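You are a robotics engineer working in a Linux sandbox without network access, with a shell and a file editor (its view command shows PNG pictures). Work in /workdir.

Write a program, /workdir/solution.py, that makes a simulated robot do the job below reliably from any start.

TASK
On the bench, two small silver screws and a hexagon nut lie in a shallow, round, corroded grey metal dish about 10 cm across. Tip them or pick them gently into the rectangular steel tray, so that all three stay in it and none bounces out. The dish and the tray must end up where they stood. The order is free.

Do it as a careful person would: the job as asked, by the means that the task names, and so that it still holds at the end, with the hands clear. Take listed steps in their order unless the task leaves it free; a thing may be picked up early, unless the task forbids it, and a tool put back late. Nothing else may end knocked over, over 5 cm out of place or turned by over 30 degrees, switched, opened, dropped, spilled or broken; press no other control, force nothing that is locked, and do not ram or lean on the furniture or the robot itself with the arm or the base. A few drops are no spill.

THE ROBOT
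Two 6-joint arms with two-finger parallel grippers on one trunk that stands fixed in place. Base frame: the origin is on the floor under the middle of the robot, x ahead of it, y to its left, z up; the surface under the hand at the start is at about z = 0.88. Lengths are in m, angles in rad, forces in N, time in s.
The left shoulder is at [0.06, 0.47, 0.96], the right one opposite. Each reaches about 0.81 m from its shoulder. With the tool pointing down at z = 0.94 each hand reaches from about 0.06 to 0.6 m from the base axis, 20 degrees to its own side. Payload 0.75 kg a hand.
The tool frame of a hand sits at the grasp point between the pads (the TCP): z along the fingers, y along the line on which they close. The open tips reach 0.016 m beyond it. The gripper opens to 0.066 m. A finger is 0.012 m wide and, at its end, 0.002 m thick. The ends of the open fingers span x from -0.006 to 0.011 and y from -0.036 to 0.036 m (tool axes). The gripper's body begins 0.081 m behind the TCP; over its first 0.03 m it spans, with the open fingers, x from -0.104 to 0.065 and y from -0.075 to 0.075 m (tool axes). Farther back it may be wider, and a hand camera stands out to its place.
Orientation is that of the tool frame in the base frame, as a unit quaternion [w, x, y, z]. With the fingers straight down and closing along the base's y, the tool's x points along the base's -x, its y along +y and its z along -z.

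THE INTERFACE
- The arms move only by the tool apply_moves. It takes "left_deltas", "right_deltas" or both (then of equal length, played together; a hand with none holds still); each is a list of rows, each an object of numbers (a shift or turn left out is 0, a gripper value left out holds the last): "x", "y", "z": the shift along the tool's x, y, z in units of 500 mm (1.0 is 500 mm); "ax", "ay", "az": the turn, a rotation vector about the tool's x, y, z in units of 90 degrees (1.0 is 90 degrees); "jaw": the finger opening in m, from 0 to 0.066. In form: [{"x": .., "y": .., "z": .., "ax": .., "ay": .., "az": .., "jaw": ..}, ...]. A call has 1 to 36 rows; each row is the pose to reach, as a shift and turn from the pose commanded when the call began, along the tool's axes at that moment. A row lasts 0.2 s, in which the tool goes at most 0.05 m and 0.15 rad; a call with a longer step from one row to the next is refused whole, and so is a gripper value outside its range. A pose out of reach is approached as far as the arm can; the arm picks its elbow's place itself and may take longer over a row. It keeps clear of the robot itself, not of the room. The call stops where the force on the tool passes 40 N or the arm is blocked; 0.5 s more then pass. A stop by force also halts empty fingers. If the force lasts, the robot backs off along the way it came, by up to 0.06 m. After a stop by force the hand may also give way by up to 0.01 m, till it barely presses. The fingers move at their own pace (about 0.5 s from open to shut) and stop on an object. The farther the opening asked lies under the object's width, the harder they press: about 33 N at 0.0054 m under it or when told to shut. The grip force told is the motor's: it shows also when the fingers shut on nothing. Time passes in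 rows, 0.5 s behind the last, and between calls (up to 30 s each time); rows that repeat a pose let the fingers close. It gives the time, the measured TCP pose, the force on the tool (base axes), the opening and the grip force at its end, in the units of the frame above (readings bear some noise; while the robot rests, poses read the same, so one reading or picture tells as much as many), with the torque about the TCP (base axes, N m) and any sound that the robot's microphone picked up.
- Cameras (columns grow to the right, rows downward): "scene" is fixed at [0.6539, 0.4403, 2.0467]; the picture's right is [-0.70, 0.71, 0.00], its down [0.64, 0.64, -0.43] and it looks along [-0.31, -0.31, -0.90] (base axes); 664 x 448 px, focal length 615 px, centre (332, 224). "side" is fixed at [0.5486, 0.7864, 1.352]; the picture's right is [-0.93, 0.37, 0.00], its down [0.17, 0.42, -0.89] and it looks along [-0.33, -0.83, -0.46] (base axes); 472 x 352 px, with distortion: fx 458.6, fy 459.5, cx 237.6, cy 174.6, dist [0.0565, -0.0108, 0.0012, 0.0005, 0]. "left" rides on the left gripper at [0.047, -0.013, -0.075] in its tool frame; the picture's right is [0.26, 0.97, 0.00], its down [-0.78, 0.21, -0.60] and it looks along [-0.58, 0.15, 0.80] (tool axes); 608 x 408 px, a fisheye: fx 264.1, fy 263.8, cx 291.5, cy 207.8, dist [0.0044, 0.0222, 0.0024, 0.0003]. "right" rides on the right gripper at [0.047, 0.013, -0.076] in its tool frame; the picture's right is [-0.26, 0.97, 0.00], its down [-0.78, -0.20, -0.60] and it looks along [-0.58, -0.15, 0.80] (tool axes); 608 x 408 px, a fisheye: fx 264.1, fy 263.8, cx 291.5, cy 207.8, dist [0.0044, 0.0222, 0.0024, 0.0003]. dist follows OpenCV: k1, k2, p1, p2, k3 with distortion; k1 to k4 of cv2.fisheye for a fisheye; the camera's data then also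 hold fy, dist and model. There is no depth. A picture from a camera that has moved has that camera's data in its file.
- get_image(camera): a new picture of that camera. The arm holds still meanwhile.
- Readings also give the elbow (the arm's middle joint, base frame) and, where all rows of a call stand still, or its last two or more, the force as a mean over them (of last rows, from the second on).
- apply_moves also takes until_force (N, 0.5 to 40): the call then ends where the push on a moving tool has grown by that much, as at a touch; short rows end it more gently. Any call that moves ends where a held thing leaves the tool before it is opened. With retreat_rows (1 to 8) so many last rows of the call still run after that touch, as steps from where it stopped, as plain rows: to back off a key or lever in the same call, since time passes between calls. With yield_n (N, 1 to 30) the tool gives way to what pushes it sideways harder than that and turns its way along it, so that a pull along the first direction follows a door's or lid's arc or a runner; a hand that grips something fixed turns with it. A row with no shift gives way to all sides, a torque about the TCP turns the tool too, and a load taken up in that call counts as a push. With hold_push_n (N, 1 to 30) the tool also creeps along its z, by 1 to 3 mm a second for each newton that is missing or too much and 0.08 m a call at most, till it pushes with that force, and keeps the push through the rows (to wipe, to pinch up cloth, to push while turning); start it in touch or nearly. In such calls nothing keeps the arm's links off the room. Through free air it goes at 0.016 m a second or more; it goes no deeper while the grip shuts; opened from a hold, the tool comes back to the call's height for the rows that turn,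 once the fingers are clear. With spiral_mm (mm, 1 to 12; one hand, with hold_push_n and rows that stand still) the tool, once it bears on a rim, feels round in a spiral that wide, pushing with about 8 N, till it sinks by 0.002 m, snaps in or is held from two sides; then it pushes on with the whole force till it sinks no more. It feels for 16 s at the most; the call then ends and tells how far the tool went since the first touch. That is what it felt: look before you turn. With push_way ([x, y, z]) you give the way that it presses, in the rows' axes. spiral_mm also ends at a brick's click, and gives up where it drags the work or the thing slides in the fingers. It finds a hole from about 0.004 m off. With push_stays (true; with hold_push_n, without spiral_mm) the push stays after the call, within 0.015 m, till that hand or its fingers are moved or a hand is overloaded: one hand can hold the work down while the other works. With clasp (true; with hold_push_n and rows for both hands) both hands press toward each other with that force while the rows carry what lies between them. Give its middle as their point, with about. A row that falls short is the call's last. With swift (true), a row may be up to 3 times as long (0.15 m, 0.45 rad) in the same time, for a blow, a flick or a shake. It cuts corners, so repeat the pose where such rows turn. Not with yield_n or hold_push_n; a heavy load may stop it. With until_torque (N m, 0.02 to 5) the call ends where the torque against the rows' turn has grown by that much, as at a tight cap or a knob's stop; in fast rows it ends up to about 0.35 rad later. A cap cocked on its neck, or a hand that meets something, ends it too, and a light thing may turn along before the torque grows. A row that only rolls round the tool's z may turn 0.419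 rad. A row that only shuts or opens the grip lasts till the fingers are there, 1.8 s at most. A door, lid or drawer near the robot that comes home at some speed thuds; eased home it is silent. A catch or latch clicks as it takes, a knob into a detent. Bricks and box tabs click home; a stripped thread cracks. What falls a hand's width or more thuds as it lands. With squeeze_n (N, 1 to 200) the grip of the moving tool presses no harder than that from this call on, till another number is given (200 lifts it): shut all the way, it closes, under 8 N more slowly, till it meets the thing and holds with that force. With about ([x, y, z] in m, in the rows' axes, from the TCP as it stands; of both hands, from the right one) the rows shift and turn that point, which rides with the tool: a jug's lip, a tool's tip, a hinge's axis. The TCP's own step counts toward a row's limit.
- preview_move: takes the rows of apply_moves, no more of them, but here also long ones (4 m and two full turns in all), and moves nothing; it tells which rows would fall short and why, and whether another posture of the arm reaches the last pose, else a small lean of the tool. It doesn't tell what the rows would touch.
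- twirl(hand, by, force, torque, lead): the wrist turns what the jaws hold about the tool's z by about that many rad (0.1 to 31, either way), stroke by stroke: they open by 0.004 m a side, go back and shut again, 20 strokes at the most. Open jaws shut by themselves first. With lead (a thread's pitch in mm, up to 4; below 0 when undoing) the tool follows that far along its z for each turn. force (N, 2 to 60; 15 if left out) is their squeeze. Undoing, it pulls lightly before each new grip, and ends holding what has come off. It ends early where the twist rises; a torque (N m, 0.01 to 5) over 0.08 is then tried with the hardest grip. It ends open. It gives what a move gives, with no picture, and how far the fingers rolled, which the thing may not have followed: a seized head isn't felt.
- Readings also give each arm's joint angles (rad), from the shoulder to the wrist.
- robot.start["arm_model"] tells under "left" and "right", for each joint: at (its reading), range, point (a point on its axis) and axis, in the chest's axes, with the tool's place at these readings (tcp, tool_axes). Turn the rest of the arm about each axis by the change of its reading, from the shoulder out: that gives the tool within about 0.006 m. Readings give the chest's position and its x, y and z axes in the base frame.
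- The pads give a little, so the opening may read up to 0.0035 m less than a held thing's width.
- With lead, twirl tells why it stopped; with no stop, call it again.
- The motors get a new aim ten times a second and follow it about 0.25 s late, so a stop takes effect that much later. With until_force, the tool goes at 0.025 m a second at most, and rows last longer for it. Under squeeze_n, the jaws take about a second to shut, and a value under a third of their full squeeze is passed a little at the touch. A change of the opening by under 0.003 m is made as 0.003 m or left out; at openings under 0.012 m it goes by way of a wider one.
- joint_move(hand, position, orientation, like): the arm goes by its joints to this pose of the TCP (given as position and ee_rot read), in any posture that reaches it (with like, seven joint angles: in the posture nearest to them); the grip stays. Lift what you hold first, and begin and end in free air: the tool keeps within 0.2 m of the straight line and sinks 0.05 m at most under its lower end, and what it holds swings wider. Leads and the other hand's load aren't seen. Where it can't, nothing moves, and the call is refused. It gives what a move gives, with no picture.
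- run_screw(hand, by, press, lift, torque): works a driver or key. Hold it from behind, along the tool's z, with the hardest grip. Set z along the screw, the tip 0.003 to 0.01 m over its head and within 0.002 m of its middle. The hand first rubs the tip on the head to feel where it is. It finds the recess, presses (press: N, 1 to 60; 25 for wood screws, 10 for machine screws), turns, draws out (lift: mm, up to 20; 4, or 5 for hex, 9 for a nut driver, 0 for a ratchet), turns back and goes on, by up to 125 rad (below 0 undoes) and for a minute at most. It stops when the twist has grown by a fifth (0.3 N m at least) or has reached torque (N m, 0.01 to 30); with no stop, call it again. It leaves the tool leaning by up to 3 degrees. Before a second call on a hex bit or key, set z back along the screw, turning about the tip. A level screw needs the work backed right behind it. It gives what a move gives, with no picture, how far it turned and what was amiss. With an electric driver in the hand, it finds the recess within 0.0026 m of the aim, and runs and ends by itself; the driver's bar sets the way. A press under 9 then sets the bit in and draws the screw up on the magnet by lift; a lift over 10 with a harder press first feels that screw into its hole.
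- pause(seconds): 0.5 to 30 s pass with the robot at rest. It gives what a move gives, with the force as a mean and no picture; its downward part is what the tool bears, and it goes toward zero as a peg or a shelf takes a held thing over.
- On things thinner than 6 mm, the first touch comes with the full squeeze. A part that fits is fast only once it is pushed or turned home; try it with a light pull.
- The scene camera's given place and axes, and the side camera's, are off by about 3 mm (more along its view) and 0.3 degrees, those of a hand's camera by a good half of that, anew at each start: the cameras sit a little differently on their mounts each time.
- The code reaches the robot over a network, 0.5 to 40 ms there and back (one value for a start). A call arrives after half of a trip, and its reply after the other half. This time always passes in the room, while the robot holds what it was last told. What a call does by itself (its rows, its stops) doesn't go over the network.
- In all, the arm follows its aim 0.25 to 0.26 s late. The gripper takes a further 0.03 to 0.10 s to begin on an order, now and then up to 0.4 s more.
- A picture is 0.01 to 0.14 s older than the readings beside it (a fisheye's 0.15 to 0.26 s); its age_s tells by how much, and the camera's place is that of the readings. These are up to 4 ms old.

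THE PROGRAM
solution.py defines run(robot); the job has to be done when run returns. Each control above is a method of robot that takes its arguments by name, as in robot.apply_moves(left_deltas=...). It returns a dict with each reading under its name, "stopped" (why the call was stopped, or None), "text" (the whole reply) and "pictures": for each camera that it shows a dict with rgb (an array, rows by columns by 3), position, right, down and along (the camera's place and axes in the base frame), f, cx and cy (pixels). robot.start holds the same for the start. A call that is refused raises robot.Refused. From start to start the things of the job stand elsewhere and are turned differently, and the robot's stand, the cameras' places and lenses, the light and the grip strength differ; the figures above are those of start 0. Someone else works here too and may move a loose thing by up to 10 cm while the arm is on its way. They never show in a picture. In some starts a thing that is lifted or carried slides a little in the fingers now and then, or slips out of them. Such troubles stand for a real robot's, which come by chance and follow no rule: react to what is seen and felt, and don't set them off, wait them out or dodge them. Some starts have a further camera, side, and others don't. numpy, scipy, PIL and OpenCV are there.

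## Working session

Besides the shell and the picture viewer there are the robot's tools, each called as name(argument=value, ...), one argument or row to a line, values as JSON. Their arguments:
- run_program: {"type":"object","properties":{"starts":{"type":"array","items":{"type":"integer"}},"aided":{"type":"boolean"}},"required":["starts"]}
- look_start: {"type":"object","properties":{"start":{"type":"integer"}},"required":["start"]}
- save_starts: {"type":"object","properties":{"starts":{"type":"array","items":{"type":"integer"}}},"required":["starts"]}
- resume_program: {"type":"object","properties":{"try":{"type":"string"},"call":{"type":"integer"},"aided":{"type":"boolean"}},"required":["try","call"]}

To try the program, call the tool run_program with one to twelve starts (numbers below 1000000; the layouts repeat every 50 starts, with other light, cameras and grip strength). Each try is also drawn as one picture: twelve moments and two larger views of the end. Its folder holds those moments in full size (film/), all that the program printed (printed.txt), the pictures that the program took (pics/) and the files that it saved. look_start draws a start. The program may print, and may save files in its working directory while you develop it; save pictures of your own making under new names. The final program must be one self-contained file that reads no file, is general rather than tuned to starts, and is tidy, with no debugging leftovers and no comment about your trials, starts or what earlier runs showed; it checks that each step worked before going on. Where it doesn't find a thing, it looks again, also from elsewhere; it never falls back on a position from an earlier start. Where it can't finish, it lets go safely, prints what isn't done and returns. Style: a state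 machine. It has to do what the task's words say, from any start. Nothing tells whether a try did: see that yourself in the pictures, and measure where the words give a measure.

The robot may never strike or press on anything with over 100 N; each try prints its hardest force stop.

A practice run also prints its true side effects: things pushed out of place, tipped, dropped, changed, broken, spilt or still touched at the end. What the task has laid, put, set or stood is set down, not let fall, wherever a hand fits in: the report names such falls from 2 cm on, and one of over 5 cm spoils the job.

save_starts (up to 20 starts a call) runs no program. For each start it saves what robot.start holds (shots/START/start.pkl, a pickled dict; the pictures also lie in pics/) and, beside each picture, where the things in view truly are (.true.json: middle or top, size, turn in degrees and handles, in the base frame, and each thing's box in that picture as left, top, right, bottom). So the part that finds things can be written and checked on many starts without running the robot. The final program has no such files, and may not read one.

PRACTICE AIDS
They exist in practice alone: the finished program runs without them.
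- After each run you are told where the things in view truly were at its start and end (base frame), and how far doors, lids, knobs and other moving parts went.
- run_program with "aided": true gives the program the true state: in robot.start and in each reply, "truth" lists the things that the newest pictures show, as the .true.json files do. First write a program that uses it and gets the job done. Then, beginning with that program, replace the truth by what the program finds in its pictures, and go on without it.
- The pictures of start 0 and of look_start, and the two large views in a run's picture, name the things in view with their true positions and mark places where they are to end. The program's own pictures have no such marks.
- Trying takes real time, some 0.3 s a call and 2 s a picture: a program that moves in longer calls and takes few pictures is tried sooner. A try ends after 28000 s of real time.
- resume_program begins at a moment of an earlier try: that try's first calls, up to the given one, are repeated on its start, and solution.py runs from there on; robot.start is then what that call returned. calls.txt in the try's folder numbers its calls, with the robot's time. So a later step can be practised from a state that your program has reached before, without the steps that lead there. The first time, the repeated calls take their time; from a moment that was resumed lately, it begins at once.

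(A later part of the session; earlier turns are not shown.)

```bash
cd /workdir && cat src/d_job.py
```

```text
# ---------------------------------------------------------------- poses

@dataclass
class Pinch:
    """A pose with the fingertips on the floor, on either side of a part."""
    arm: Arm
    place: np.ndarray
    axes: np.ndarray
    tilt: float
    opening: float
    floor: float
    cost: float

    def above(self, height):
        return self.place + UP * height, self.axes


def view_pose(arm, xy, z, distance, swivel):
    """The steepest pose in which the hand's camera looks at a point from that far, or None."""
    heading = arm.heading_to(xy) + swivel
    for tilt in np.radians(np.arange(5, 43, 2.5)):
        axes, slope = tool_axes(heading, tilt), tilt + 0.24
        camera = point(xy - distance * np.sin(slope) * direction(heading), z + distance * np.cos(slope))
        if arm.posture(camera - axes @ LENS_PLACE, axes) is not None:
            return camera - axes @ LENS_PLACE, axes
    return None


def hand_points(opening):
    """Points on the fingers and on the lower edge of the gripper's body, in the tool frame."""
    fingers = [corner + [spread * back, sign * (opening / 2 + out * (0.002 + 0.57 * back)), -back]
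               for corner, spread in ((TIP_NEAR, 0.16), (TIP_FAR, -0.14)) for sign in (-1, 1)
               for out in (0, 0.5, 1) for back in np.arange(0, 0.04, 0.004)]
    return np.array(fingers + [[0.065, y, -0.081] for y in np.linspace(-0.075, 0.075, 31)])


def plan_pinch(arm, xy, floor, heading, opening, obstacles, wanted_tilt):
    """The pose at this heading whose tilt is nearest to the wanted one, or None."""
    aside = abs(wrapped(heading - arm.heading_to(xy)))
    if aside > 1.2:
        return None
    for tilt in sorted(TILTS, key=lambda tilt: abs(tilt - wanted_tilt)):
        axes = tool_axes(heading, tilt)
        ahead = 0.00125 * (1 / np.tan(max(tilt, 0.35)) - np.tan(tilt + 0.35))    # of the pad's middle
        place = point(xy - ahead * direction(heading), floor) - axes @ TIP_NEAR
        if all(arm.posture(place + UP * height, axes) is not None for height in (0.045, 0.0)):
            points = np.vstack([place + hand_points(opening) @ axes.T, point(xy, floor)])
            room = min(np.maximum(thing.gap(points[:, :2]), points[:, 2] - thing.top).min()
                       for thing in obstacles if thing.top > floor)
            cost = 0.5 * aside + abs(tilt - wanted_tilt) + 150 * max(0.006 - room, 0.0)
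            return Pinch(arm, place, axes, tilt, opening, floor, cost)
    return None


def cheapest(options):
    """The best of pairs of a pinch and a further cost, or None."""
    pinches = [replace(pinch, cost=pinch.cost + cost) for pinch, cost in options if pinch]
    return min(pinches, key=lambda pinch: pinch.cost, default=None)


def plan_grasp(arm, part, obstacles, tilt):
    """Takes a nut by two flats, and a screw by its two ends or across its head."""
    if part.kind == "nut":
        ways = [(part.xy, np.radians(30 + skew) + flat, 0.034, abs(skew) / 100)
                for flat in np.arange(6) * np.pi / 3 for skew in (-15, 0, 15, 30)]
    else:
        head = part.xy - 0.008 * direction(part.angle)
        ways = [(part.xy, side, 0.034, 0.0) for side in (-np.pi / 2, np.pi / 2)]
        ways += [(head, end + np.radians(skew), 0.024, abs(skew) / 50)
                 for end in (0, np.pi) for skew in (-30, -15, 0, 15, 30)]
    return cheapest((plan_pinch(arm, xy, part.floor, part.angle + heading, opening, obstacles, tilt), cost)
                    for xy, heading, opening, cost in ways)


def plan_release(arm, spots, floor, obstacles, tilt, far_x):
    """The best of the spots to set a part down at; they come in the order of preference."""
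    options = []
    for rank, xy in enumerate(spots):
        crowding = sum(100 * max(0.02 - thing.gap(xy), 0.0) for thing in obstacles if thing.top > floor)
        options += [(plan_pinch(arm, xy, floor, arm.heading_to(xy) + swivel, 0.034, obstacles, tilt),
                     0.08 * rank + crowding + 15 * max(xy[0] - far_x, 0.0))
                    for swivel in (-0.6, -0.3, 0.0, 0.3, 0.6)]
    return cheapest(options)


# ---------------------------------------------------------------- the job

class Job:
    """A state machine: each state is a method that does one step and returns the next state."""

    def __init__(self, robot):
        self.robot = robot
        self.arms = [Arm(robot, "left"), Arm(robot, "right")]
        self.arm = None              # the arm over the bench; the other one is parked
        self.chart = self.dish = self.tray = self.front_x = None
        self.in_tray, self.outside = [], []    # the parts last seen in the tray, and elsewhere
        self.laid = []               # the parts as they were set down in the tray
        self.part = self.grasp = self.release = None
        self.holding = False
        self.lifted = 0
        self.strays = []             # places at which a part left the fingers outside the tray
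        self.duds = []               # places at which a seeming part could not be taken
        self.unsearched = None
        self.tray_doubted = None
        self.troubles = 0

    def run(self):
        state = self.survey
        for _ in range(MAX_STEPS):
            try:
                state = state()
            except Slip:
                print(f"The {self.part.kind} slipped out of the fingers.")
                state = self.check_tray
            except (Trouble, self.robot.Refused) as trouble:
                print(f"{state.__name__}: {trouble}")
                self.troubles += 1
                self.let_go()
                state = self.survey if self.troubles < MAX_TROUBLES else None
            if state is None:
                break
        self.finish()

    # ------------------------------------------------------------ states

    def survey(self):
        """With both arms out of the way, maps the bench and finds the dish and the tray."""
        self.park()
        self.dish = self.tray = None
        scene = self.fixed_view("scene")
        self.recognise(scene, Grid(WORK_LOW, WORK_HIGH, 0.0015))
        if not (self.dish and self.tray) and "side" in self.robot.start["pictures"]:
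            self.recognise(self.fixed_view("side"), Grid(WORK_LOW, WORK_HIGH, 0.0015))
        self.chart = BenchMap(scene, self.raised)
        for xy in LOOKOUTS:
            if not (self.dish and self.tray):
                self.recognise(self.look_at(xy, BENCH_Z, 0.3), Grid.around(xy, 0.25, 0.0015))
        if not (self.dish and self.tray):
            raise Trouble(f"the {'tray' if self.dish else 'dish'} isn't to be seen")
        self.front_x = find_front_edge(scene, self.dish.xy)
        return self.check_tray

    def check_tray(self):
        """Looks where the tray stands and what lies in it."""
        self.in_tray, seen = [], False
        for swivel in (0.0, 0.6, -0.6):
            view = self.look_at(self.tray.xy, TRAY_FLOOR_Z, 0.24, swivel)
            tray = find_tray(view, Grid.around(self.tray.xy, 0.2, 0.0015), TRAY_ANGLES)
            if tray.score < TRAY_SURE:
                continue
            if norm(tray.xy - self.tray.xy) > 0.012 or abs(wrapped(tray.angle - self.tray.angle, np.pi)) > 0.1:
                self.tray, self.in_tray, self.laid = tray, [], []
                return self.check_tray
            seen = True
            self.in_tray = merged(self.in_tray + self.parts(view, tray.xy, 0.085, TRAY_FLOOR_Z, SCREW_SURE))
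            if len(self.in_tray) >= min(self.lifted, 3):
                break
        if not seen:
            raise Trouble("the tray isn't where it was")
        return self.check_dish

    def check_dish(self):
        """Looks where the dish stands and chooses the next part on it."""
        self.outside, seen = [], False
        for swivel, least in ((0.0, SCREW_SURE), (-0.5, SCREW_SURE), (0.5, SCREW_LIKELY)):
            view = self.look_at(self.dish.xy, DISH_Z, 0.19, swivel)
            dish = find_dish(view, Grid.around(self.dish.xy, 0.17, 0.001))
            if dish.score > DISH_SURE:
                self.dish, seen = dish, True
                self.outside = self.parts(view, dish.xy, DISH_RADIUS, DISH_Z, least)
                if self.choose():
                    return self.approach
                if not self.missing():
                    return None
        if not seen:
            raise Trouble("the dish isn't where it was")
        self.unsearched = self.surroundings()
        return self.search_bench

    def search_bench(self):
        """Looks over the next patch of the bench for a part that isn't in the dish or the tray."""
        if not len(self.unsearched):
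            self.troubles += MAX_TROUBLES // 3
            raise Trouble("a part is missing, and not to be seen on the bench")
        likely = np.array(self.strays or [self.dish.xy])
        nearest = self.unsearched[norm(self.unsearched[:, None] - likely).min(1).argmin()]
        view = self.look_over(nearest, 0.21)
        shown = view.shows(self.unsearched, BENCH_Z) & (norm(self.unsearched - nearest) < 0.08)
        self.unsearched = self.unsearched[~shown & (norm(self.unsearched - nearest) > 0.03)]
        for seeming in self.bench_parts(view, nearest, 0.1, SCREW_LIKELY):
            view = self.look_over(seeming.xy, 0.17, swivel=0.3)
            least = SCREW_LIKELY if seeming.score > SCREW_SURE else SCREW_SURE
            self.outside = self.bench_parts(view, seeming.xy, 0.04, least)
            if self.choose():
                return self.approach
            self.duds.append(seeming.xy)
        return self.search_bench

    def approach(self):
        """Brings the open fingers over the part and looks at it from there."""
        arm, part = self.grasp.arm, self.part
        if arm is not self.arm:
            self.look_at(part.xy, part.floor, 0.19, arms=[arm])
        self.check(arm.glide(self.grasp.above(0.045), self.grasp.above(0.028), jaw=self.grasp.opening))
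        view = arm.look(self.chart, self.raised)
        near = self.parts(view, part.xy, 0.012, part.floor, SCREW_LIKELY - 0.05) if view else []
        found = next((other for other in near if other.kind == part.kind), None)
        if found and norm(found.xy - part.xy) < 0.004 and found.score < part.score - 0.1:
            found = part    # it hasn't moved, and was seen more clearly from above
        grasp = found and plan_grasp(arm, found, self.obstacles(part), self.tilt_at(found.xy))
        if not grasp:
            self.duds.append(part.xy)
            return self.check_dish
        if grasp.opening != self.grasp.opening or norm(turn_between(grasp.axes, self.grasp.axes)) > 0.3:
            self.check(arm.glide(grasp.above(0.028), jaw=grasp.opening))
            arm.look(self.chart, self.raised)
        self.part, self.grasp = found, grasp
        return self.pick

    def pick(self):
        """Sets the fingertips on the floor, closes them on the part and lifts it a little."""
        arm, grasp = self.arm, self.grasp
        self.duds.append(self.part.xy)
        self.lower(grasp, 0.0, 0.0022)
        self.check(arm.relax())
        arm.set_jaw(0.0, rows=6, squeeze_n=SQUEEZE)
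        if not MIN_HELD < arm.width < MAX_HELD:
            arm.set_jaw(grasp.opening)
            return self.check_dish
        self.holding = True
        self.check(arm.glide(grasp.above(CARRY_Z - grasp.floor), step=0.01))
        self.duds.pop()
        self.lifted += 1
        return self.carry

    def carry(self):
        """Carries the part low over the bench, and makes sure that the tray is under it."""
        arm, release = self.arm, self.release
        self.check(arm.glide(release.above(CARRY_Z - release.floor)))
        view = arm.look(self.chart, self.raised)
        self.check()
        if release.floor == TRAY_FLOOR_Z and not self.tray_under_hand(view):
            self.release = self.grasp
            return self.carry
        return self.set_down

    def set_down(self):
        """Lowers the part to the floor and lets it go."""
        arm, release = self.arm, self.release
        self.lower(release, 0.001 + PART_RADIUS * abs(release.tilt - self.grasp.tilt), 0.006)
        if release.floor == TRAY_FLOOR_Z:
            self.laid.append(replace(self.part, xy=arm.tip[:2], floor=TRAY_FLOOR_Z))
        self.open_and_leave()
        return self.survey if release is self.grasp else self.check_tray

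    def finish(self):
        """Clears the hands away and tells what is left undone."""
        self.let_go()
        try:
            self.park()
        except (Trouble, self.robot.Refused) as trouble:
            print(f"Not done: the hands aren't parked ({trouble}).")
        if self.missing():
            print(f"Not done: not seen in the tray: {', '.join(self.missing())}.")
        else:
            print("Done: both screws and the nut lie in the tray.")

    # ------------------------------------------------------------ seeing

    @property
    def raised(self):
        return [thing for thing in (self.dish, self.tray) if thing]

    @property
    def far_x(self):
        """Tall things may stand behind the dish; beyond this line the hand leans back more."""
        return self.dish.xy[0] + 0.03

    def fixed_view(self, camera):
        return View(self.robot.get_image(camera=camera)["pictures"][camera])

    def recognise(self, view, grid):
        if not self.dish:
            dish = find_dish(view, grid)
            self.dish = dish if dish.score > DISH_SURE else None
        if not self.tray:
            tray = find_tray(view, grid, TRAY_ANGLES)
            self.tray = tray if tray.score > TRAY_SURE else None

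    def parts(self, view, middle, radius, floor, least):
        return find_parts(view, middle, radius, floor, self.dish, self.tray, least)

    def bench_parts(self, view, middle, radius, least):
        return [part for part in self.parts(view, middle, radius, BENCH_Z, least)
                if self.front_x + 0.012 < part.xy[0] < self.far_x + 0.07 and not self.given_up(part)]

    def missing(self):
        kinds = [part.kind for part in self.in_tray]
        return ["screw"] * (2 - kinds.count("screw")) + ["nut"] * (1 - kinds.count("nut"))

    def surroundings(self):
        """Places on the bench round the dish and the tray, to which a part may have strayed."""
        sides = np.vstack([self.dish.outline(), self.tray.outline()])[:, 1]
        places = Grid((self.front_x + 0.02, sides.min() - 0.14),
                      (self.far_x + 0.06, sides.max() + 0.14), 0.015).places()
        return places[floor_at(places, self.dish, self.tray) == BENCH_Z]

    def look_at(self, xy, z, distance, swivel=0.0, arms=None):
        """A placed picture of a point, taken with the open hand from above."""
        for shift in (0.0, 0.3, -0.3):
            for arm in arms or sorted(self.arms, key=lambda arm: arm is not (self.arm or self.arms[0])):
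                pose = view_pose(arm, xy, z, distance, swivel + shift)
                if pose:
                    self.bring(arm, pose)
                    view = arm.look(self.chart, self.raised)
                    if view:
                        self.chart.extend(view, self.raised)
                        return view
                    break
        raise Trouble(f"no usable picture of {np.round(xy, 2)}")

    def look_over(self, xy, distance, swivel=0.0):
        """The same for a place on the bench, from over the bench's free strip."""
        aim = np.array([np.clip(xy[0], self.front_x + 0.06, self.far_x), xy[1]])
        return self.look_at(aim, BENCH_Z, distance, swivel)

    def tray_under_hand(self, view):
        """Whether the rim runs where it did.  If it was doubted there before, it is trusted."""
        if self.tray_doubted is not None and norm(self.tray_doubted - self.tray.xy) < 0.01:
            self.tray_doubted = None
            return True
        grid = Grid.around(self.tray.xy, 0.105, 0.0015)
        near = norm(grid.places() - self.tray.xy) < 0.006
        angles = self.tray.angle + np.radians([-3, 0, 3])
        if view and find_tray(view, grid, angles, 0.25, near).score > 0.6:
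            return True
        self.tray_doubted = self.tray.xy
        return False

    # ------------------------------------------------------------ planning

    def obstacles(self, part):
        others = self.in_tray + self.laid + self.outside
        return self.raised + merged([other for other in others if other is not part])

    def given_up(self, part):
        tries = sum(norm(dud - part.xy) < 0.008 for dud in self.duds)
        return tries >= (4 if part.score > SCREW_SURE else 1)

    def tilt_at(self, xy):
        return TILT + np.clip(6 * (xy[0] - self.far_x), 0.0, 0.3)

    def choose(self):
        """Chooses a part, an arm and a spot: in the tray, or else where the other arm takes over."""
        for part in self.outside:
            if self.given_up(part):
                continue
            obstacles = self.obstacles(part)
            grasps = [grasp for arm in self.arms
                      if (grasp := plan_grasp(arm, part, obstacles, self.tilt_at(part.xy)))]
            for spots, floor in ((self.tray.place(TRAY_SPOTS), TRAY_FLOOR_Z), (self.relay_spots(part), BENCH_Z)):
                plans = [(grasp, release) for grasp in grasps if (release := plan_release(
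                    grasp.arm, spots, floor, obstacles, min(grasp.tilt, 0.6), self.far_x))]
                if plans:
                    self.part = part
                    self.grasp, self.release = min(plans, key=lambda plan: plan[0].cost + plan[1].cost
                                                   + (plan[0].arm is not self.arm))
                    return True
        return False

    def relay_spots(self, part):
        """Free places between the dish and the tray that are easy to reach for both arms."""
        way = self.tray.xy - self.dish.xy
        spots = [self.dish.xy + share * way + aside * direction(bearing(way) + np.pi / 2)
                 for share in np.linspace(0, 1, 21) for aside in (-0.03, 0.0, 0.03, 0.05)]
        spots = [xy for xy in spots if min(-self.dish.depth(xy), -self.tray.depth(xy), part.gap(xy)) > 0.025]
        return sorted(spots, key=lambda xy: max(norm(xy - arm.chain.shoulder[:2]) for arm in self.arms))[:6]

    # ------------------------------------------------------------ moving

    def check(self, arrived=True):
        """Makes sure that a move has arrived, and that a held part is still between the fingers."""
        if self.holding and not arrived:
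            self.arm.wait(1.0)
        if self.holding and self.arm.width < MIN_HELD:
            self.note_parting()
            raise Slip
        if not arrived:
            raise Trouble("the arm was stopped on its way")

    def note_parting(self):
        self.holding = False
        if self.tray.depth(self.arm.tip[:2]) < 0.015:
            self.strays.append(self.arm.tip[:2])

    def bring(self, arm, pose):
        """Brings an open hand to a pose well above the bench."""
        if self.arm not in (None, arm):
            self.park()
        if self.arm and arm.tip[2] < CLEAR_Z - 0.01:
            self.check(arm.rise(CLEAR_Z))
        if not (self.arm and arm.synced):
            self.arm = arm
            arm.swing(*pose)
        self.check(arm.glide(pose, step=0.03, jaw=JAW_OPEN))

    def park(self):
        for arm, outward in zip(self.arms[::-1], (-0.7, 0.7)):
            place = point(arm.chain.shoulder[:2] + 0.27 * direction(outward), BENCH_Z + 0.27)
            if norm(arm.place - place) > 0.05:
                if arm.tip[2] < CLEAR_Z + 0.03:
                    arm.rise(CLEAR_Z + 0.04)
                arm.swing(place, tool_axes(outward, 0.1))
        self.arm = None

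    def lower(self, pinch, height, slack):
        """Brings the fingertips to that height over the floor, and no more than slack aside."""
        arm = pinch.arm
        for _ in range(4):
            self.check(arm.glide(pinch.above(0.009), step=0.008))
            self.check(arm.glide(pinch.above(height), step=0.004))
            for extra in (0.001, 0.003):
                if arm.place[2] - pinch.place[2] > height + 0.0022:
                    self.check(arm.glide(pinch.above(height - extra)))
            miss = arm.place - pinch.above(height)[0]
            if miss[2] > 0.006:
                raise Trouble("something lies under the fingers")
            if norm(miss[:2]) < slack:
                return

    def open_and_leave(self):
        self.arm.set_jaw(max(self.arm.width + 0.010, 0.020))
        self.note_parting()
        self.arm.rise(CLEAR_Z)

    def let_go(self):
        """After trouble, sets a held part down on whatever lies under it."""
        if not self.holding:
            return
        arm = self.arm
        try:
            drop = arm.tip[2] - floor_at(arm.tip[:2], self.dish, self.tray) - 0.003
            arm.glide((arm.place - UP * max(drop, 0.0), arm.axes), step=0.005)
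            self.open_and_leave()
        except (Trouble, self.robot.Refused) as trouble:
            print(f"Not done: the {self.part.kind} couldn't be set down ({trouble}).")


def run(robot):
    Job(robot).run()
```

```bash
cd /workdir && cat dev/logwrap.py dev/faults.py dev/gather.py dev/show.py dev/t_parts.py; ls runs; ls dev; ls pics | head; ls shots | head -100
```

```text
import pickle as _pk, traceback as _tb, sys as _sys, io as _io
class _Log:
    def __init__(s, robot):
        s._r=robot; s.start=robot.start; s.Refused=robot.Refused; s.log=[dict(robot.start)]; s.last=robot.start
    def __getattr__(s,name):
        f=getattr(s._r,name)
        def call(**kw):
            o=f(**kw); o=dict(o); o['call']=(name,kw); s.log.append(o); s.last=o
            if o.get('stopped'): print('STOP',len(s.log)-1,name,o['stopped'])
            return o
        return call
_LOG=None
def note(**kw): _LOG.log[-1].setdefault('notes',[]).append(kw)
def _patch():
    g=Arm.glide
    def glide(self,*poses,**kw):
        a0,j0=self.aim.copy(),self.joints.copy()
        ok=g(self,*poses,**kw); note(kind='glide',side=self.side,goal=poses[-1],place=self.place,axes=self.axes,aim=self.aim.copy(),joints=self.joints.copy(),aim0=a0,joints0=j0,ok=ok); return ok
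    Arm.glide=glide
    l=Arm.look
    def look(self,chart,raised):
        v=l(self,chart,raised)
        note(kind='look',side=self.side,ok=v is not None,pose=None if v is None else (v.position,v.axes),error=self.error.copy(),place=self.place,axes=self.axes,width=self.width,lens=np.median(self.lenses,0) if self.lenses else None,raised=[(type(t).__name__,t.xy.copy(),getattr(t,'angle',0)) for t in raised],clear=None if v is None else np.packbits(v.clear>0))
        if v is None: print('LOOK FAILED',len(_LOG.log)-1)
        return v
    Arm.look=look
    f=lambda a:' '.join('%.0f'%(1000*x) for x in a)
    def wrap(name):
        m=getattr(Job,name)
        def st(self):
            n=m(self); a=self.arm; t='%d %s -> %s'%(len(_LOG.log)-1,name,n and n.__name__)
            if name=='survey': t+=' dish %s %.2f tray %s %.0f %.2f'%(f(self.dish.xy),self.dish.score,f(self.tray.xy),np.degrees(self.tray.angle),self.tray.score)
            if name=='check_tray': t+=' %s %.2f '%(f(self.tray.xy),self.tray.score)+' '.join('%s %.2f'%(p.kind,p.score) for p in self.in_tray)
            if name in('check_dish','search_bench'): t+=' '+' '.join('%s(%s) %.2f'%(p.kind,f(p.xy),p.score) for p in self.outside)
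            if n and n.__name__ in('approach','pick'): t+=' | %s %s %.2f ang %.0f open %.0f tilt %.0f cost %.2f rel %.3f cost %.2f'%(self.grasp.arm.side,self.part.kind,self.part.score,np.degrees(self.part.angle),1000*self.grasp.opening,np.degrees(self.grasp.tilt),self.grasp.cost,self.release.floor,self.release.cost)
            if name in('pick','carry'): t+=' width %.4f tipz %.4f'%(a.width,a.tip[2])
            print(t); note(kind='state',name=name); return n
        st.__name__=name; setattr(Job,name,st)
    for name in 'survey check_tray check_dish search_bench approach pick carry set_down'.split(): wrap(name)
    lo=Job.lower
    def lower(self,pinch,h,slack):
        n=len(_LOG.log); lo(self,pinch,h,slack); print('   lowered in',len(_LOG.log)-n,'calls',(1000*(pinch.arm.place-pinch.place)).round(1))
    Job.lower=lower
_run=run
def run(robot):
    global _LOG
    _LOG=_Log(robot); _patch()
    out=_sys.stdout; buf=_io.StringIO(); _sys.stdout=buf
    try: _run(_LOG)
    except Exception: print(_tb.format_exc()); out.write('CRASH '+_tb.format_exc()[-300:])
    finally:
        _sys.stdout=out; open('out.txt','w').write(buf.getvalue()); out.write(''.join(l+'\n' for l in buf.getvalue().split('\n') if l.startswith(('Not done','The ','STOP','LOOK')) or ': ' in l[:16])[:600])
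        for o in _LOG.log:
            for p in o.get('pictures',{}).values(): pass
        _pk.dump(_LOG.log,open('log.pkl','wb'))

# Fault injection for development: the mode is taken from the tray's true x so that each start gets one.
MODES=%MODES%
_ST={}
def _mode(job):
    if 'mode' not in _ST:
        t=[t for t in _LOG.log[0]['truth'] if t['name']=='steel parts tray'][0]
        _ST['rng']=np.random.default_rng(int(1e5*t['centre'][0]+1e7*abs(t['centre'][1])+1e6*_LOG.log[0]['pictures']['scene']['f']))
        _ST['mode']=MODES[_ST['rng'].integers(len(MODES))]; _ST['at']=_ST['rng'].integers(3); _ST['n']=0
        print('The mode is',_ST['mode'],_ST['at'])
    return _ST['mode']
_carry=Job.carry
def carry(self):
    m=_mode(self); rng=_ST['rng']; n=_ST['n']; _ST['n']+=1
    if m=='drop' and n in(_ST['at'],_ST['at']+2):
        a=self.arm; goal=self.release.above(CARRY_Z-self.release.floor); sh=rng.uniform(.15,.8)
        a.glide((a.place+sh*(goal[0]-a.place),turn(sh*turn_between(a.axes,goal[1]))@a.axes))
        a.set_jaw(.036); a.set_jaw(0.,rows=8); print('The drop at',a.tip.round(3)); self.check()
    return _carry(self)
Job.carry=carry
_cd=Job.check_dish
def check_dish(self):
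    m=_mode(self); rng=_ST['rng']
    if m=='tray' and _ST['n']==0 and 'done' not in _ST:
        _ST['done']=1
        for _ in range(99):
            d=rng.uniform(.025,.1)*direction(rng.uniform(0,7))
            if self.tray.xy[0]+d[0]<self.far_x and norm(self.tray.xy+d-self.dish.xy)>.13: break
        self.tray=Tray(self.tray.xy+d,self.tray.angle,1.); print('The tray belief shifted',d.round(3))
    if m=='dish' and _ST['n']==_ST['at'] and 'done' not in _ST:
        _ST['done']=1; d=rng.uniform(.03,.1)*direction(rng.uniform(1.5,4.7)); self.dish=Dish(self.dish.xy+d,1.); print('The dish belief shifted',d.round(3))
    return _cd(self)
Job.check_dish=check_dish
_pr=plan_release
def plan_release(arm,spots,floor,obstacles,tilt,far):
    if _ST.get('mode')=='relay' and arm.side=='right' and floor==TRAY_FLOOR_Z: return None
    return _pr(arm,spots,floor,obstacles,tilt,far)
_pg=plan_grasp
def plan_grasp(arm,part,obstacles,tilt):
    if _ST.get('mode')=='relay' and arm.side=='left' and part.floor==DISH_Z: return None
    if _ST.get('mode')=='head' and part.kind=='screw':
        head=part.xy-0.008*direction(part.angle)
        g=cheapest((plan_pinch(arm,head,part.floor,part.angle+end+np.radians(sk),.024,obstacles,tilt),abs(sk)/50) for end in(0,np.pi) for sk in(-30,-15,0,15,30))
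        if g or arm.side=='right': return g
    return _pg(arm,part,obstacles,tilt)
_rec=Job.recognise
def recognise(self,view,grid):
    if _mode(self)=='blind' and not view.fisheye and (_ST['at'] or view.grey.shape[1]>600): return
    _rec(self,view,grid)
Job.recognise=recognise

_rng=np.random.default_rng(int(abs(1e6*np.sum(np.asarray(0.0)))))
def _true(job):
    seen={}
    for o in _LOG.log:
        for t in o.get('truth',[]):
            if t['name']=='corroded end plate': seen['dish']=np.array(t['centre'][:2])
    return job.dish.xy-seen['dish']
_ct=Job.check_tray
def check_tray(self):
    return self.check_dish
Job.check_tray=check_tray
def carry(self):
    global _rng
    if not hasattr(self,'drops'): self.drops=[]; _rng=np.random.default_rng(int(self.tray.xy[0]*1e6))
    arm=self.arm
    for _ in range(200):
        xy=self.dish.xy+_rng.uniform([-.14,-.05],[.04,.3])
        if min(-self.dish.depth(xy),-self.tray.depth(xy))>.014 and all(norm(xy-d)>.05 for d in self.drops):
            r=plan_pinch(arm,xy,BENCH_Z,arm.heading_to(xy)+_rng.uniform(-.8,.8),.034,self.raised,self.grasp.tilt)
            if r: break
    arm.glide(r.above(.04)); arm.set_jaw(.04); self.holding=False; self.drops.append(xy)
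    arm.rise(CLEAR_Z)
    return self.gather if len(self.drops)==3 else self.check_dish
Job.carry=carry
def gather(self):
    off=_true(self)
    for d in self.drops:
        v=self.look_at(np.minimum(d,[self.far_edge,9]),BENCH_Z,.21)
        ts=[np.array(t['centre'][:2])+off for t in _LOG.last.get('truth',[]) if t['name'] in('loose screw','large nut')]
        xy=min(ts,key=lambda t:norm(t-d)) if ts else d
        print('drop',d,'rolled',(1000*norm(xy-d)).round())
        self.look_at(np.minimum(xy+_rng.uniform(-.05,.05,2),[self.far_edge,9]),BENCH_Z,.21,_rng.uniform(-.5,.5))
        self.look_at(np.minimum(xy+_rng.uniform(-.01,.01,2),[self.far_edge,9]),BENCH_Z,.16,_rng.uniform(-.5,.5))
        r=plan_pinch(self.arm,xy,BENCH_Z,self.arm.heading_to(xy)+_rng.uniform(-.5,.5),.034,self.raised,TILT)
        if r:
            self.arm.glide(r.above(.045),r.above(.030),jaw=.034); self.arm.look(self.chart,self.raised)
    return None
Job.gather=gather
"""show.py run out nc scale idx...  : tiles the pictures of those log indices"""
import sys,pickle,cv2,numpy as np
log=pickle.load(open(sys.argv[1]+'/log.pkl','rb')); nc=int(sys.argv[3]); sc=float(sys.argv[4]); ims=[]
for i in map(int,sys.argv[5:]):
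    while not log[i].get('call',('',))[0]=='get_image': i-=1
    p=list(log[i]['pictures'].values())[0]; im=cv2.resize(np.asarray(p['rgb'])[...,::-1],(int(608*sc),int(408*sc)),interpolation=cv2.INTER_CUBIC)
    cv2.putText(im,str(i),(5,16),0,0.5,(0,255,255),1); ims.append(im)
while len(ims)%nc: ims.append(ims[0]*0)
cv2.imwrite(sys.argv[2],np.vstack([np.hstack(ims[i:i+nc]) for i in range(0,len(ims),nc)]))
import sys,time,os; sys.path.insert(0,'/workdir/dev')
from data import *
S=lib('a_head','b_parts')
def cases(pattern,where):
    cache='/tmp/cases_%s_%s.pkl'%(where,''.join(c for c in pattern if c.isalnum()))
    if os.path.exists(cache): return pickle.load(open(cache,'rb'))
    out=[]
    for run in sorted(glob.glob(pattern)):
        log,vs=looks(S,run)
        tr={t['name']:np.array(t['centre'][:2]) for o in log[::-1] for t in o.get('truth',[])}; tr0=dict(tr)
        if len(vs)>40: vs=vs[:24]+vs[24::5]
        for k,v in enumerate(vs):
            if v.note['width']<.023: continue
            for o in log[:v.idx+1]:
                for t in o.get('truth',[]): tr[t['name']]=np.array(t['centre'][:2])
            (_,D,_),(_,T,a)=v.note['raised']; D=S.Dish(D); T=S.Tray(T+tr['steel parts tray']-tr0['steel parts tray'],a)
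            near=np.linalg.norm(v.note['place'][:2]-D.xy)<np.linalg.norm(v.note['place'][:2]-T.xy)
            if where=='dish' and not near or where=='tray' and (near or v.note['width']<.05): continue
            if where=='dish':
                if np.linalg.norm(v.note['place'][:2]-D.xy)>.09: continue
                d=S.find_dish(v,S.Grid.around(D.xy,.065,.001)); D=d if d.score>.6 else D
            if where=='tray':
                if np.linalg.norm(v.note['place'][:2]-T.xy)>.1: continue
                t=S.find_tray(v,S.Grid.around(T.xy,.11,.0015),T.angle+np.radians([-5,-2.5,0,2.5,5])); T=t if t.score>.7 else T
            off=(T.xy-tr['steel parts tray']) if where=='tray' else D.xy-tr['corroded end plate']
            if where=='bench':
                w=np.linalg.norm(v.note['place'][:2]-D.xy); w=w/(w+np.linalg.norm(v.note['place'][:2]-T.xy)); off=(1-w)*off+w*(T.xy-tr['steel parts tray'])
            z={'dish':.896,'tray':.888,'bench':.884}[where]
            parts=[('nut' if 'nut' in t['name'] else 'screw',np.array(t['centre'][:2])+off) for t in v.truth if t['name'] in('loose screw','large nut') and abs(t['centre'][2]-z)<.002]
            parts+=[('edge',np.array(t['centre'][:2])+off) for t in v.truth if t['name']=='large nut' and abs(t['centre'][2]-z-.007)<.002]
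            if where=='bench' and not parts and not (run.endswith('75') and k>20): continue
            v.truth=None; v.note={'place':v.note['place'],'width':v.note['width']}; v.clear=v.clear.astype(np.uint8); v.grey=None
            out.append((run,k,v,D,T,parts))
    pickle.dump(out,open(cache,'wb')); return out
def ready(v):
    import copy; v=copy.copy(v); v.grey=cv2.cvtColor(v.rgb,cv2.COLOR_RGB2GRAY).astype(np.float32); v.clear=v.clear.astype(np.float32); return v
def crop(v,p):
    g=S.Grid.around(p.xy,.025,.00025); f,s=v.from_above(g,p.floor+.004,v.rgb.astype(np.float32)); im=np.ascontiguousarray(np.clip(f[...,::-1]*1.1,0,255).astype(np.uint8))
    for u,c in ((-.011,(0,0,255)),(.011,(0,255,0))): cv2.circle(im,tuple(g.cell(p.xy+u*S.direction(p.angle)).round().astype(int)),2,c,-1)
    im=im[::-1].copy(); cv2.putText(im,'%s %.2f'%(p.kind,p.score),(3,14),0,.5,(0,255,255)); return im
def one(c):
    run,k,v,D,T,parts=c; v=ready(v); res=[]
    hov='hover' if v.note['width']<.05 else 'look'
    mid={'dish':D.xy,'tray':T.xy,'bench':v.note['place'][:2]}[where]; R={'dish':.052,'tray':.085,'bench':.11 if hov=='look' else .03}[where]
    g=S.Grid.around(mid,R+.016,.0007); P=g.places()
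    ok={'dish':D.depth(P)>0,'tray':T.depth(P)>.006,'bench':(D.depth(P)<0)&(T.depth(P)<0)&(P[...,0]<D.xy[0]+.09)}[where]&(S.norm(P-mid)<R)
    fl={'dish':S.DISH_Z,'tray':S.TRAY_FLOOR_Z,'bench':S.BENCH_Z}[where]
    if where=='bench': ok&=P[...,0]>D.xy[0]-.175
    for kind in kinds:
        got=S.find_screws(v,g,fl,ok,[D,T],.2) if kind=='screw' else S.find_nuts(v,g,fl,ok,.15)
        for kk,xy in parts:
            m=[p for p in got if np.linalg.norm(p.xy-xy)<.009]; got=[p for p in got if np.linalg.norm(p.xy-xy)>=(.009 if kk==kind else .014)]
            if kk!=kind: continue
            _,s=v.from_above(S.Grid.around(xy,.012,.002),fl+.004)
            if s.min()<1 or S.norm(xy-mid)>R-.005 or not ok[tuple(g.cell(xy).round().astype(int)[::-1])]: continue
            p=m[0] if m else S.Part(kind,xy,fl,0,0); res.append((kind,hov,p.score,1000*(p.xy-xy),crop(v,p),run[-3:],k))
        if got: res.append(('false '+kind,hov,got[0].score,np.zeros(2),crop(v,got[0]),run[-3:],k))
    return res
if __name__=='__main__':
    import multiprocessing as mp
    cv2.setNumThreads(1)
    where=sys.argv[2]; kinds=sys.argv[3:] or ('screw','nut'); C=cases(sys.argv[1],where); t0=time.time()
    with mp.Pool(2) as P: R=[r for l in P.map(one,C,4) for r in l]
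    np.set_printoptions(precision=2,suppress=True,linewidth=170)
    for k in sorted({r[:2] for r in R}):
        a=np.array([[r[2],*r[3]] for r in R if r[:2]==k]); print(k,len(a),'score',np.percentile(a[:,0],[0,2,5,50,95,98,100]),*(('mean',np.nanmean(a[:,1:],0),'sd',np.nanstd(a[:,1:],0)) if 'false' not in k[0] else ()))
    print(len(C),'views',(time.time()-t0)/len(C))
    rows=[[r[4] for r in sorted((r for r in R if r[0]==k),key=lambda r:-r[2] if 'false' in k else r[2])[:16]] for k in sorted({r[0] for r in R})]
    rows=[r+[r[0]*0]*(16-len(r)) for r in rows]
    cv2.imwrite('/tmp/%s.png'%where,np.vstack([np.hstack(r[i:i+8]) for r in rows for i in (0,8)]))
003_start0
004_start0
004_start1
004_start6
004_start9
005_start1
006_start1
007_start50
007_start52
007_start53
007_start54
007_start55
007_start56
007_start57
007_start58
007_start59
007_start60
007_start61
007_start62
008_start63
008_start65
008_start66
008_start67
008_start68
008_start73
009_start64
009_start69
009_start70
009_start71
009_start72
009_start74
009_start75
009_start76
009_start77
009_start78
009_start79
009_start80
010_start100
010_start102
010_start103
010_start81
010_start82
010_start83
010_start84
010_start85
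010_start86
010_start87
010_start88
010_start89
011_start104
011_start105
011_start106
011_start107
011_start108
011_start109
011_start110
011_start111
011_start112
011_start113
011_start114
011_start115
data.py
drag.py
exp1.py
exp2.py
faults.py
fing.py
gather.py
geo.py
layout.py
logwrap.py
mont.py
moves.py
patches.py
probe_head.py
reach.py
reg.py
show.py
slides.py
t_outline.py
t_parts.py
tile.py
tune.py
when.py
0
1
10
11
12
13
14
15
16
17
18
19
2
20
21
22
23
24
25
26
27
28
29
3
30
31
32
33
34
35
36
37
38
39
4
5
6
7
8
9
```

View /workdir/start0/pics/000_scene.png

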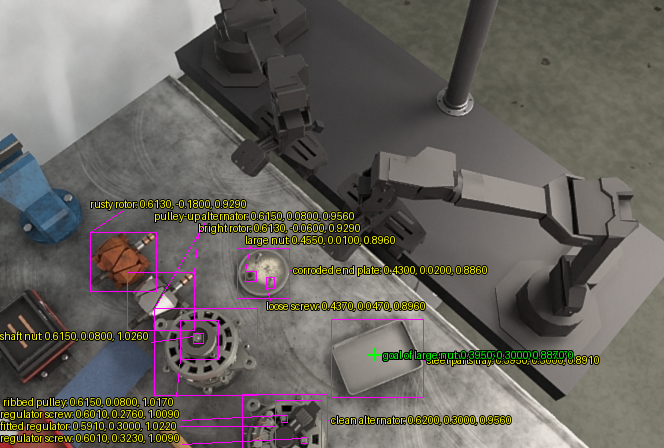

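```bash
cd /workdir && for s in 106 110 112; do echo "== $s"; cut -c1-200 runs/011_start$s/out.txt | head -70; done
```

```text
== 106
The mode is relay 1
3 survey -> check_tray dish 480 -27 0.95 tray 501 214 0 1.00
7 check_tray -> check_dish 501 214 1.00 
10 check_dish -> approach nut(504 -38) 0.76 screw(487 1) 0.88 screw(468 -55) 0.87 | right nut 0.76 ang 0 open 34 tilt 30 cost 0.12 rel 0.880 cost 0.24
STOP 14 pause stopped (right hand): the force on the tool passed its limit at 40 N (the readings are from after the stop); the commanded pose is now the measured one
18 approach -> check_dish
22 check_dish -> approach nut(505 -38) 0.70 screw(468 -54) 0.95 screw(488 1) 0.95 | right nut 0.70 ang 0 open 34 tilt 30 cost 0.12 rel 0.880 cost 0.23
25 approach -> check_dish
29 check_dish -> approach nut(505 -38) 0.70 screw(468 -54) 0.94 screw(488 1) 0.93 | right nut 0.70 ang 0 open 34 tilt 30 cost 0.12 rel 0.880 cost 0.23
32 approach -> check_dish
36 check_dish -> approach nut(505 -38) 0.68 screw(469 -54) 0.95 screw(488 1) 0.95 | right nut 0.68 ang 0 open 34 tilt 30 cost 0.12 rel 0.880 cost 0.23
39 approach -> check_dish
43 check_dish -> approach nut(505 -38) 0.69 screw(468 -54) 0.96 screw(488 1) 0.95 | right screw 0.96 ang 22 open 24 tilt 30 cost 0.21 rel 0.880 cost 0.23
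46 approach -> pick | right screw 0.91 ang 22 open 24 tilt 30 cost 0.21 rel 0.880 cost 0.23
   lowered in 6 calls [ 1.1 -0.1  0.4]
STOP 55 apply_moves stopped in row 5 (right hand): the held thing left the tool; the commanded pose is now the measured one
The screw slipped out of the fingers.
62 check_tray -> check_dish 501 214 1.00 
65 check_dish -> approach nut(502 -36) 0.77 screw(486 2) 0.88 screw(466 -61) 0.71 | right screw 0.88 ang 20 open 24 tilt 30 cost 0.25 rel 0.880 cost 0.24
73 approach -> pick | right screw 0.93 ang 18 open 24 tilt 30 cost 0.26 rel 0.880 cost 0.24
   lowered in 2 calls [0.1 0.5 1.2]
78 pick -> carry width 0.0087 tipz 0.9185
81 carry -> set_down width 0.0087 tipz 0.9241
   lowered in 2 calls [-0.   0.2  3. ]
85 set_down -> check_tray
97 check_tray -> check_dish 501 214 1.00 
100 check_dish -> approach nut(503 -36) 0.75 screw(466 -59) 0.73 | right screw 0.73 ang 24 open 24 tilt 30 cost 0.19 rel 0.880 cost 0.24
108 approach -> pick | right screw 0.95 ang 30 open 24 tilt 30 cost 0.13 rel 0.880 cost 0.24
   lowered in 2 calls [-1.1  1.   0.7]
113 pick -> carry width 0.0087 tipz 0.9187
116 carry -> set_down width 0.0087 tipz 0.9235
set_down: something lies under the fingers
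126 survey -> check_tray dish 480 -24 0.94 tray 501 214 0 1.00
136 check_tray -> check_dish 501 214 1.00 
145 check_dish -> search_bench nut(503 -37) 0.77
151 search_bench -> approach screw(444 72) 0.86 | left screw 0.86 ang 60 open 34 tilt 30 cost 0.14 rel 0.884 cost 0.16
154 approach -> pick | left screw 0.89 ang 74 open 34 tilt 30 cost 0.26 rel 0.884 cost 0.16
   lowered in 2 calls [-0.2  0.   0.1]
159 pick -> check_dish width 0.0339 tipz 0.8806
169 check_dish -> search_bench nut(503 -36) 0.80
175 search_bench -> approach screw(438 80) 0.92 screw(439 66) 0.78 | left screw 0.92 ang 36 open 34 tilt 30 cost 1.05 rel 0.884 cost 0.16
178 approach -> pick | left screw 0.96 ang 38 open 34 tilt 30 cost 1.08 rel 0.884 cost 0.16
   lowered in 2 calls [ 0.  -1.   0.8]
183 pick -> carry width 0.0218 tipz 0.9199
186 carry -> set_down width 0.0216 tipz 0.9212
   lowered in 2 calls [ 0.3 -0.5  1.4]
190 set_down -> check_tray
199 check_tray -> check_dish 501 214 1.00 screw 0.94
208 check_dish -> search_bench nut(503 -37) 0.78
214 search_bench -> approach screw(442 68) 0.83 | left screw 0.83 ang 54 open 34 tilt 30 cost 0.09 rel 0.884 cost 0.23
217 approach -> pick | left screw 0.88 ang 58 open 34 tilt 30 cost 0.13 rel 0.884 cost 0.23
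   lowered in 2 calls [-0.5 -0.5  0.9]
STOP 222 apply_moves stopped in row 6 (left hand): the held thing left the tool; the commanded pose is now the measured one
The screw slipped out of the fingers.
234 check_tray -> check_dish 501 214 1.00 screw 0.93
243 check_dish -> search_bench nut(503 -37) 0.79
249 search_bench -> approach screw(463 63) 0.86 | left screw 0.86 ang 96 open 24 tilt 30 cost 0.33 rel 0.884 cost 0.23
252 approach -> pick | left screw 0.96 ang 94 open 24 tilt 30 cost 0.35 rel 0.884 cost 0.23
   lowered in 2 calls [0.1 1.1 0.9]
257 pick -> carry width 0.0087 tipz 0.9190
260 carry -> set_down width 0.0087 tipz 0.9235
   lowered in 2 calls [ 0.2 -0.9  2. ]
264 set_down -> check_tray
273 check_tray -> check_dish 501 214 1.00 screw 0.94 screw 0.93
282 check_dish -> search_bench nut(502 -37) 0.82
285 search_bench -> search_bench nut(502 -37) 0.82
288 search_bench -> search_bench nut(502 -37) 0.82
291 search_bench -> search_bench nut(502 -37) 0.82
294 search_bench -> search_bench nut(502 -37) 0.82
297 search_bench -> search_bench nut(502 -37) 0.82
== 110
The mode is drop 0
3 survey -> check_tray dish 434 -29 0.95 tray 405 194 55 1.00
7 check_tray -> check_dish 405 194 1.00 
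10 check_dish -> approach nut(457 -39) 0.81 screw(420 -57) 0.94 screw(439 -1) 0.93 | left nut 0.81 ang 0 open 34 tilt 30 cost 0.38 rel 0.884 cost 0.16
13 approach -> pick | left nut 0.77 ang 0 open 34 tilt 30 cost 0.33 rel 0.884 cost 0.16
   lowered in 4 calls [1.8 0.2 2.3]
20 pick -> carry width 0.0209 tipz 0.9213
The drop at [0.432 0.083 0.919]
The nut slipped out of the fingers.
33 check_tray -> check_dish 405 194 1.00 
36 check_dish -> approach screw(421 -57) 0.93 screw(439 -2) 0.92 | left screw 0.93 ang 22 open 34 tilt 30 cost 0.11 rel 0.884 cost 0.16
39 approach -> pick | left screw 0.90 ang 20 open 34 tilt 30 cost 0.13 rel 0.884 cost 0.16
   lowered in 2 calls [-0.3  1.3  1.1]
44 pick -> carry width 0.0215 tipz 0.9203
47 carry -> set_down width 0.0215 tipz 0.9232
   lowered in 2 calls [0.  1.  0.1]
51 set_down -> check_tray
60 check_tray -> check_dish 405 194 1.00 screw 0.94
63 check_dish -> approach screw(439 -2) 0.91 | left screw 0.91 ang 22 open 34 tilt 30 cost 0.15 rel 0.884 cost 0.65
66 approach -> pick | left screw 0.93 ang 26 open 34 tilt 30 cost 0.11 rel 0.884 cost 0.65
   lowered in 2 calls [ 0.9 -0.7 -0.5]
71 pick -> carry width 0.0215 tipz 0.9195
STOP 72 apply_moves stopped in row 4 (left hand): the held thing left the tool; the commanded pose is now the measured one
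The drop at [0.435 0.057 0.919]
The screw slipped out of the fingers.
85 check_tray -> check_dish 405 194 1.00 screw 0.94
94 check_dish -> search_bench 
100 search_bench -> approach nut(430 80) 0.80 | left nut 0.80 ang 20 open 34 tilt 30 cost 0.20 rel 0.884 cost 0.65
103 approach -> pick | left nut 0.70 ang 20 open 34 tilt 30 cost 0.20 rel 0.884 cost 0.65
   lowered in 2 calls [ 0.8 -0.2  1. ]
108 pick -> carry width 0.0209 tipz 0.9182
111 carry -> set_down width 0.0209 tipz 0.9243
   lowered in 2 calls [1.  1.4 2.7]
115 set_down -> check_tray
124 check_tray -> check_dish 405 194 1.00 nut 0.82 screw 0.93
133 check_dish -> search_bench 
139 search_bench -> approach screw(428 27) 0.79 | left screw 0.79 ang 202 open 34 tilt 30 cost 1.84 rel 0.884 cost 0.89
142 approach -> pick | left screw 0.79 ang 202 open 34 tilt 30 cost 1.84 rel 0.884 cost 0.89
pick: something lies under the fingers
149 survey -> check_tray dish 435 -33 0.95 tray 406 196 55 0.97
159 check_tray -> check_dish 406 196 0.97 nut 0.83 screw 0.95
168 check_dish -> search_bench 
174 search_bench -> approach screw(427 26) 0.96 | left screw 0.96 ang 202 open 34 tilt 30 cost 1.27 rel 0.884 cost 0.89
177 approach -> pick | left screw 0.96 ang 204 open 34 tilt 30 cost 1.45 rel 0.884 cost 0.89
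pick: something lies under the fingers
184 survey -> check_tray dish 438 -38 0.95 tray 406 196 55 0.97
194 check_tray -> check_dish 406 196 0.97 nut 0.84 screw 0.94
203 check_dish -> search_bench 
209 search_bench -> approach screw(427 26) 0.96 | left screw 0.96 ang 206 open 34 tilt 30 cost 0.67 rel 0.884 cost 0.89
212 approach -> pick | left screw 0.94 ang 204 open 34 tilt 30 cost 0.68 rel 0.884 cost 0.89
   lowered in 2 calls [0.4 0.4 0.3]
217 pick -> carry width 0.0220 tipz 0.9225
220 carry -> set_down width 0.0220 tipz 0.9187
   lowered in 2 calls [-0.3  0.8  1.3]
224 set_down -> check_tray
227 check_tray -> check_dish 406 196 0.97 nut 0.79 screw 0.94 screw 0.93
230 check_dish -> None 
Done: both screws and the nut lie in the tray.
== 112
The mode is drop 0
3 survey -> check_tray dish 474 16 0.94 tray 418 247 22 1.01
7 check_tray -> check_dish 418 247 1.01 
10 check_dish -> approach nut(499 7) 0.80 screw(463 -10) 0.96 screw(483 44) 0.94 | left nut 0.80 ang 0 open 34 tilt 30 cost 0.38 rel 0.884 cost 0.00
13 approach -> pick | left nut 0.80 ang 0 open 34 tilt 30 cost 0.38 rel 0.884 cost 0.00
   lowered in 3 calls [ 1.6 -0.5  0.4]
19 pick -> carry width 0.0207 tipz 0.9197
The drop at [0.483 0.104 0.918]
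The nut slipped out of the fingers.
32 check_tray -> check_dish 418 247 1.01 
35 check_dish -> approach screw(463 -10) 0.94 screw(482 44) 0.91 | left screw 0.94 ang 22 open 34 tilt 30 cost 0.16 rel 0.884 cost 0.00
38 approach -> pick | left screw 0.95 ang 20 open 34 tilt 30 cost 0.17 rel 0.884 cost 0.00
   lowered in 2 calls [-0.6  0.9  0.6]
43 pick -> carry width 0.0217 tipz 0.9232
46 carry -> set_down width 0.0215 tipz 0.9180
   lowered in 2 calls [-0.1  0.6  1.3]
50 set_down -> check_tray
59 check_tray -> check_dish 418 247 1.01 screw 0.89
62 check_dish -> approach screw(482 44) 0.92 | left screw 0.92 ang 18 open 34 tilt 30 cost 0.23 rel 0.884 cost 0.23
65 approach -> pick | left screw 0.95 ang 24 open 34 tilt 30 cost 0.18 rel 0.884 cost 0.23
   lowered in 2 calls [-0.4  0.4 -0.3]
STOP 70 apply_moves stopped in row 5 (left hand): the held thing left the tool; the commanded pose is now the measured one
The screw slipped out of the fingers.
82 check_tray -> check_dish 418 247 1.01 screw 0.88
85 check_dish -> approach screw(498 50) 0.82 | left screw 0.82 ang 26 open 34 tilt 30 cost 0.18 rel 0.884 cost 0.23
88 approach -> pick | left screw 0.84 ang 26 open 34 tilt 30 cost 0.18 rel 0.884 cost 0.23
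   lowered in 2 calls [ 0.5  1.9 -0.5]
93 pick -> carry width 0.0217 tipz 0.9219
The drop at [0.482 0.096 0.923]
The screw slipped out of the fingers.
106 check_tray -> check_dish 418 247 1.01 screw 0.90
115 check_dish -> search_bench 
121 search_bench -> approach screw(500 98) 0.88 | left screw 0.88 ang 26 open 34 tilt 30 cost 0.21 rel 0.884 cost 0.23
127 approach -> pick | left screw 0.68 ang 338 open 24 tilt 30 cost 0.17 rel 0.884 cost 0.23
   lowered in 2 calls [-0.6  1.4  0.2]
132 pick -> carry width 0.0075 tipz 0.9187
135 carry -> set_down width 0.0075 tipz 0.9184
   lowered in 2 calls [ 0.   0.5 -0.4]
139 set_down -> check_tray
148 check_tray -> check_dish 418 247 1.01 screw 0.85
157 check_dish -> search_bench 
163 search_bench -> approach screw(502 97) 0.97 | left screw 0.97 ang 40 open 34 tilt 30 cost 0.09 rel 0.884 cost 0.68
166 approach -> pick | left screw 0.98 ang 44 open 34 tilt 30 cost 0.05 rel 0.884 cost 0.68
   lowered in 2 calls [0.6 1.2 1. ]
171 pick -> carry width 0.0035 tipz 0.9203
STOP 172 apply_moves stopped in row 6 (left hand): the held thing left the tool; the commanded pose is now the measured one
The screw slipped out of the fingers.
184 check_tray -> check_dish 418 247 1.01 screw 0.86
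193 check_dish -> search_bench 
199 search_bench -> approach screw(466 167) 0.89 | left screw 0.89 ang 34 open 34 tilt 30 cost 0.17 rel 0.884 cost 0.68
202 approach -> pick | left screw 0.98 ang 36 open 34 tilt 30 cost 0.15 rel 0.884 cost 0.68
   lowered in 2 calls [ 0.5  0.3 -0.6]
207 pick -> carry width 0.0219 tipz 0.9201
210 carry -> set_down width 0.0219 tipz 0.9213
   lowered in 2 calls [-0.6  0.4 -0.1]
214 set_down -> check_tray
223 check_tray -> check_dish 418 247 1.01 screw 0.96 screw 0.89
232 check_dish -> search_bench 
235 search_bench -> search_bench 
238 search_bench -> search_bench 
241 search_bench -> search_bench 
244 search_bench -> search_bench 
247 search_bench -> search_bench 
250 search_bench -> search_bench 
253 search_bench -> search_bench 
256 search_bench -> search_bench 
259 search_bench -> search_bench 
262 search_bench -> search_bench 
265 search_bench -> search_bench 
268 search_bench -> search_bench 
```

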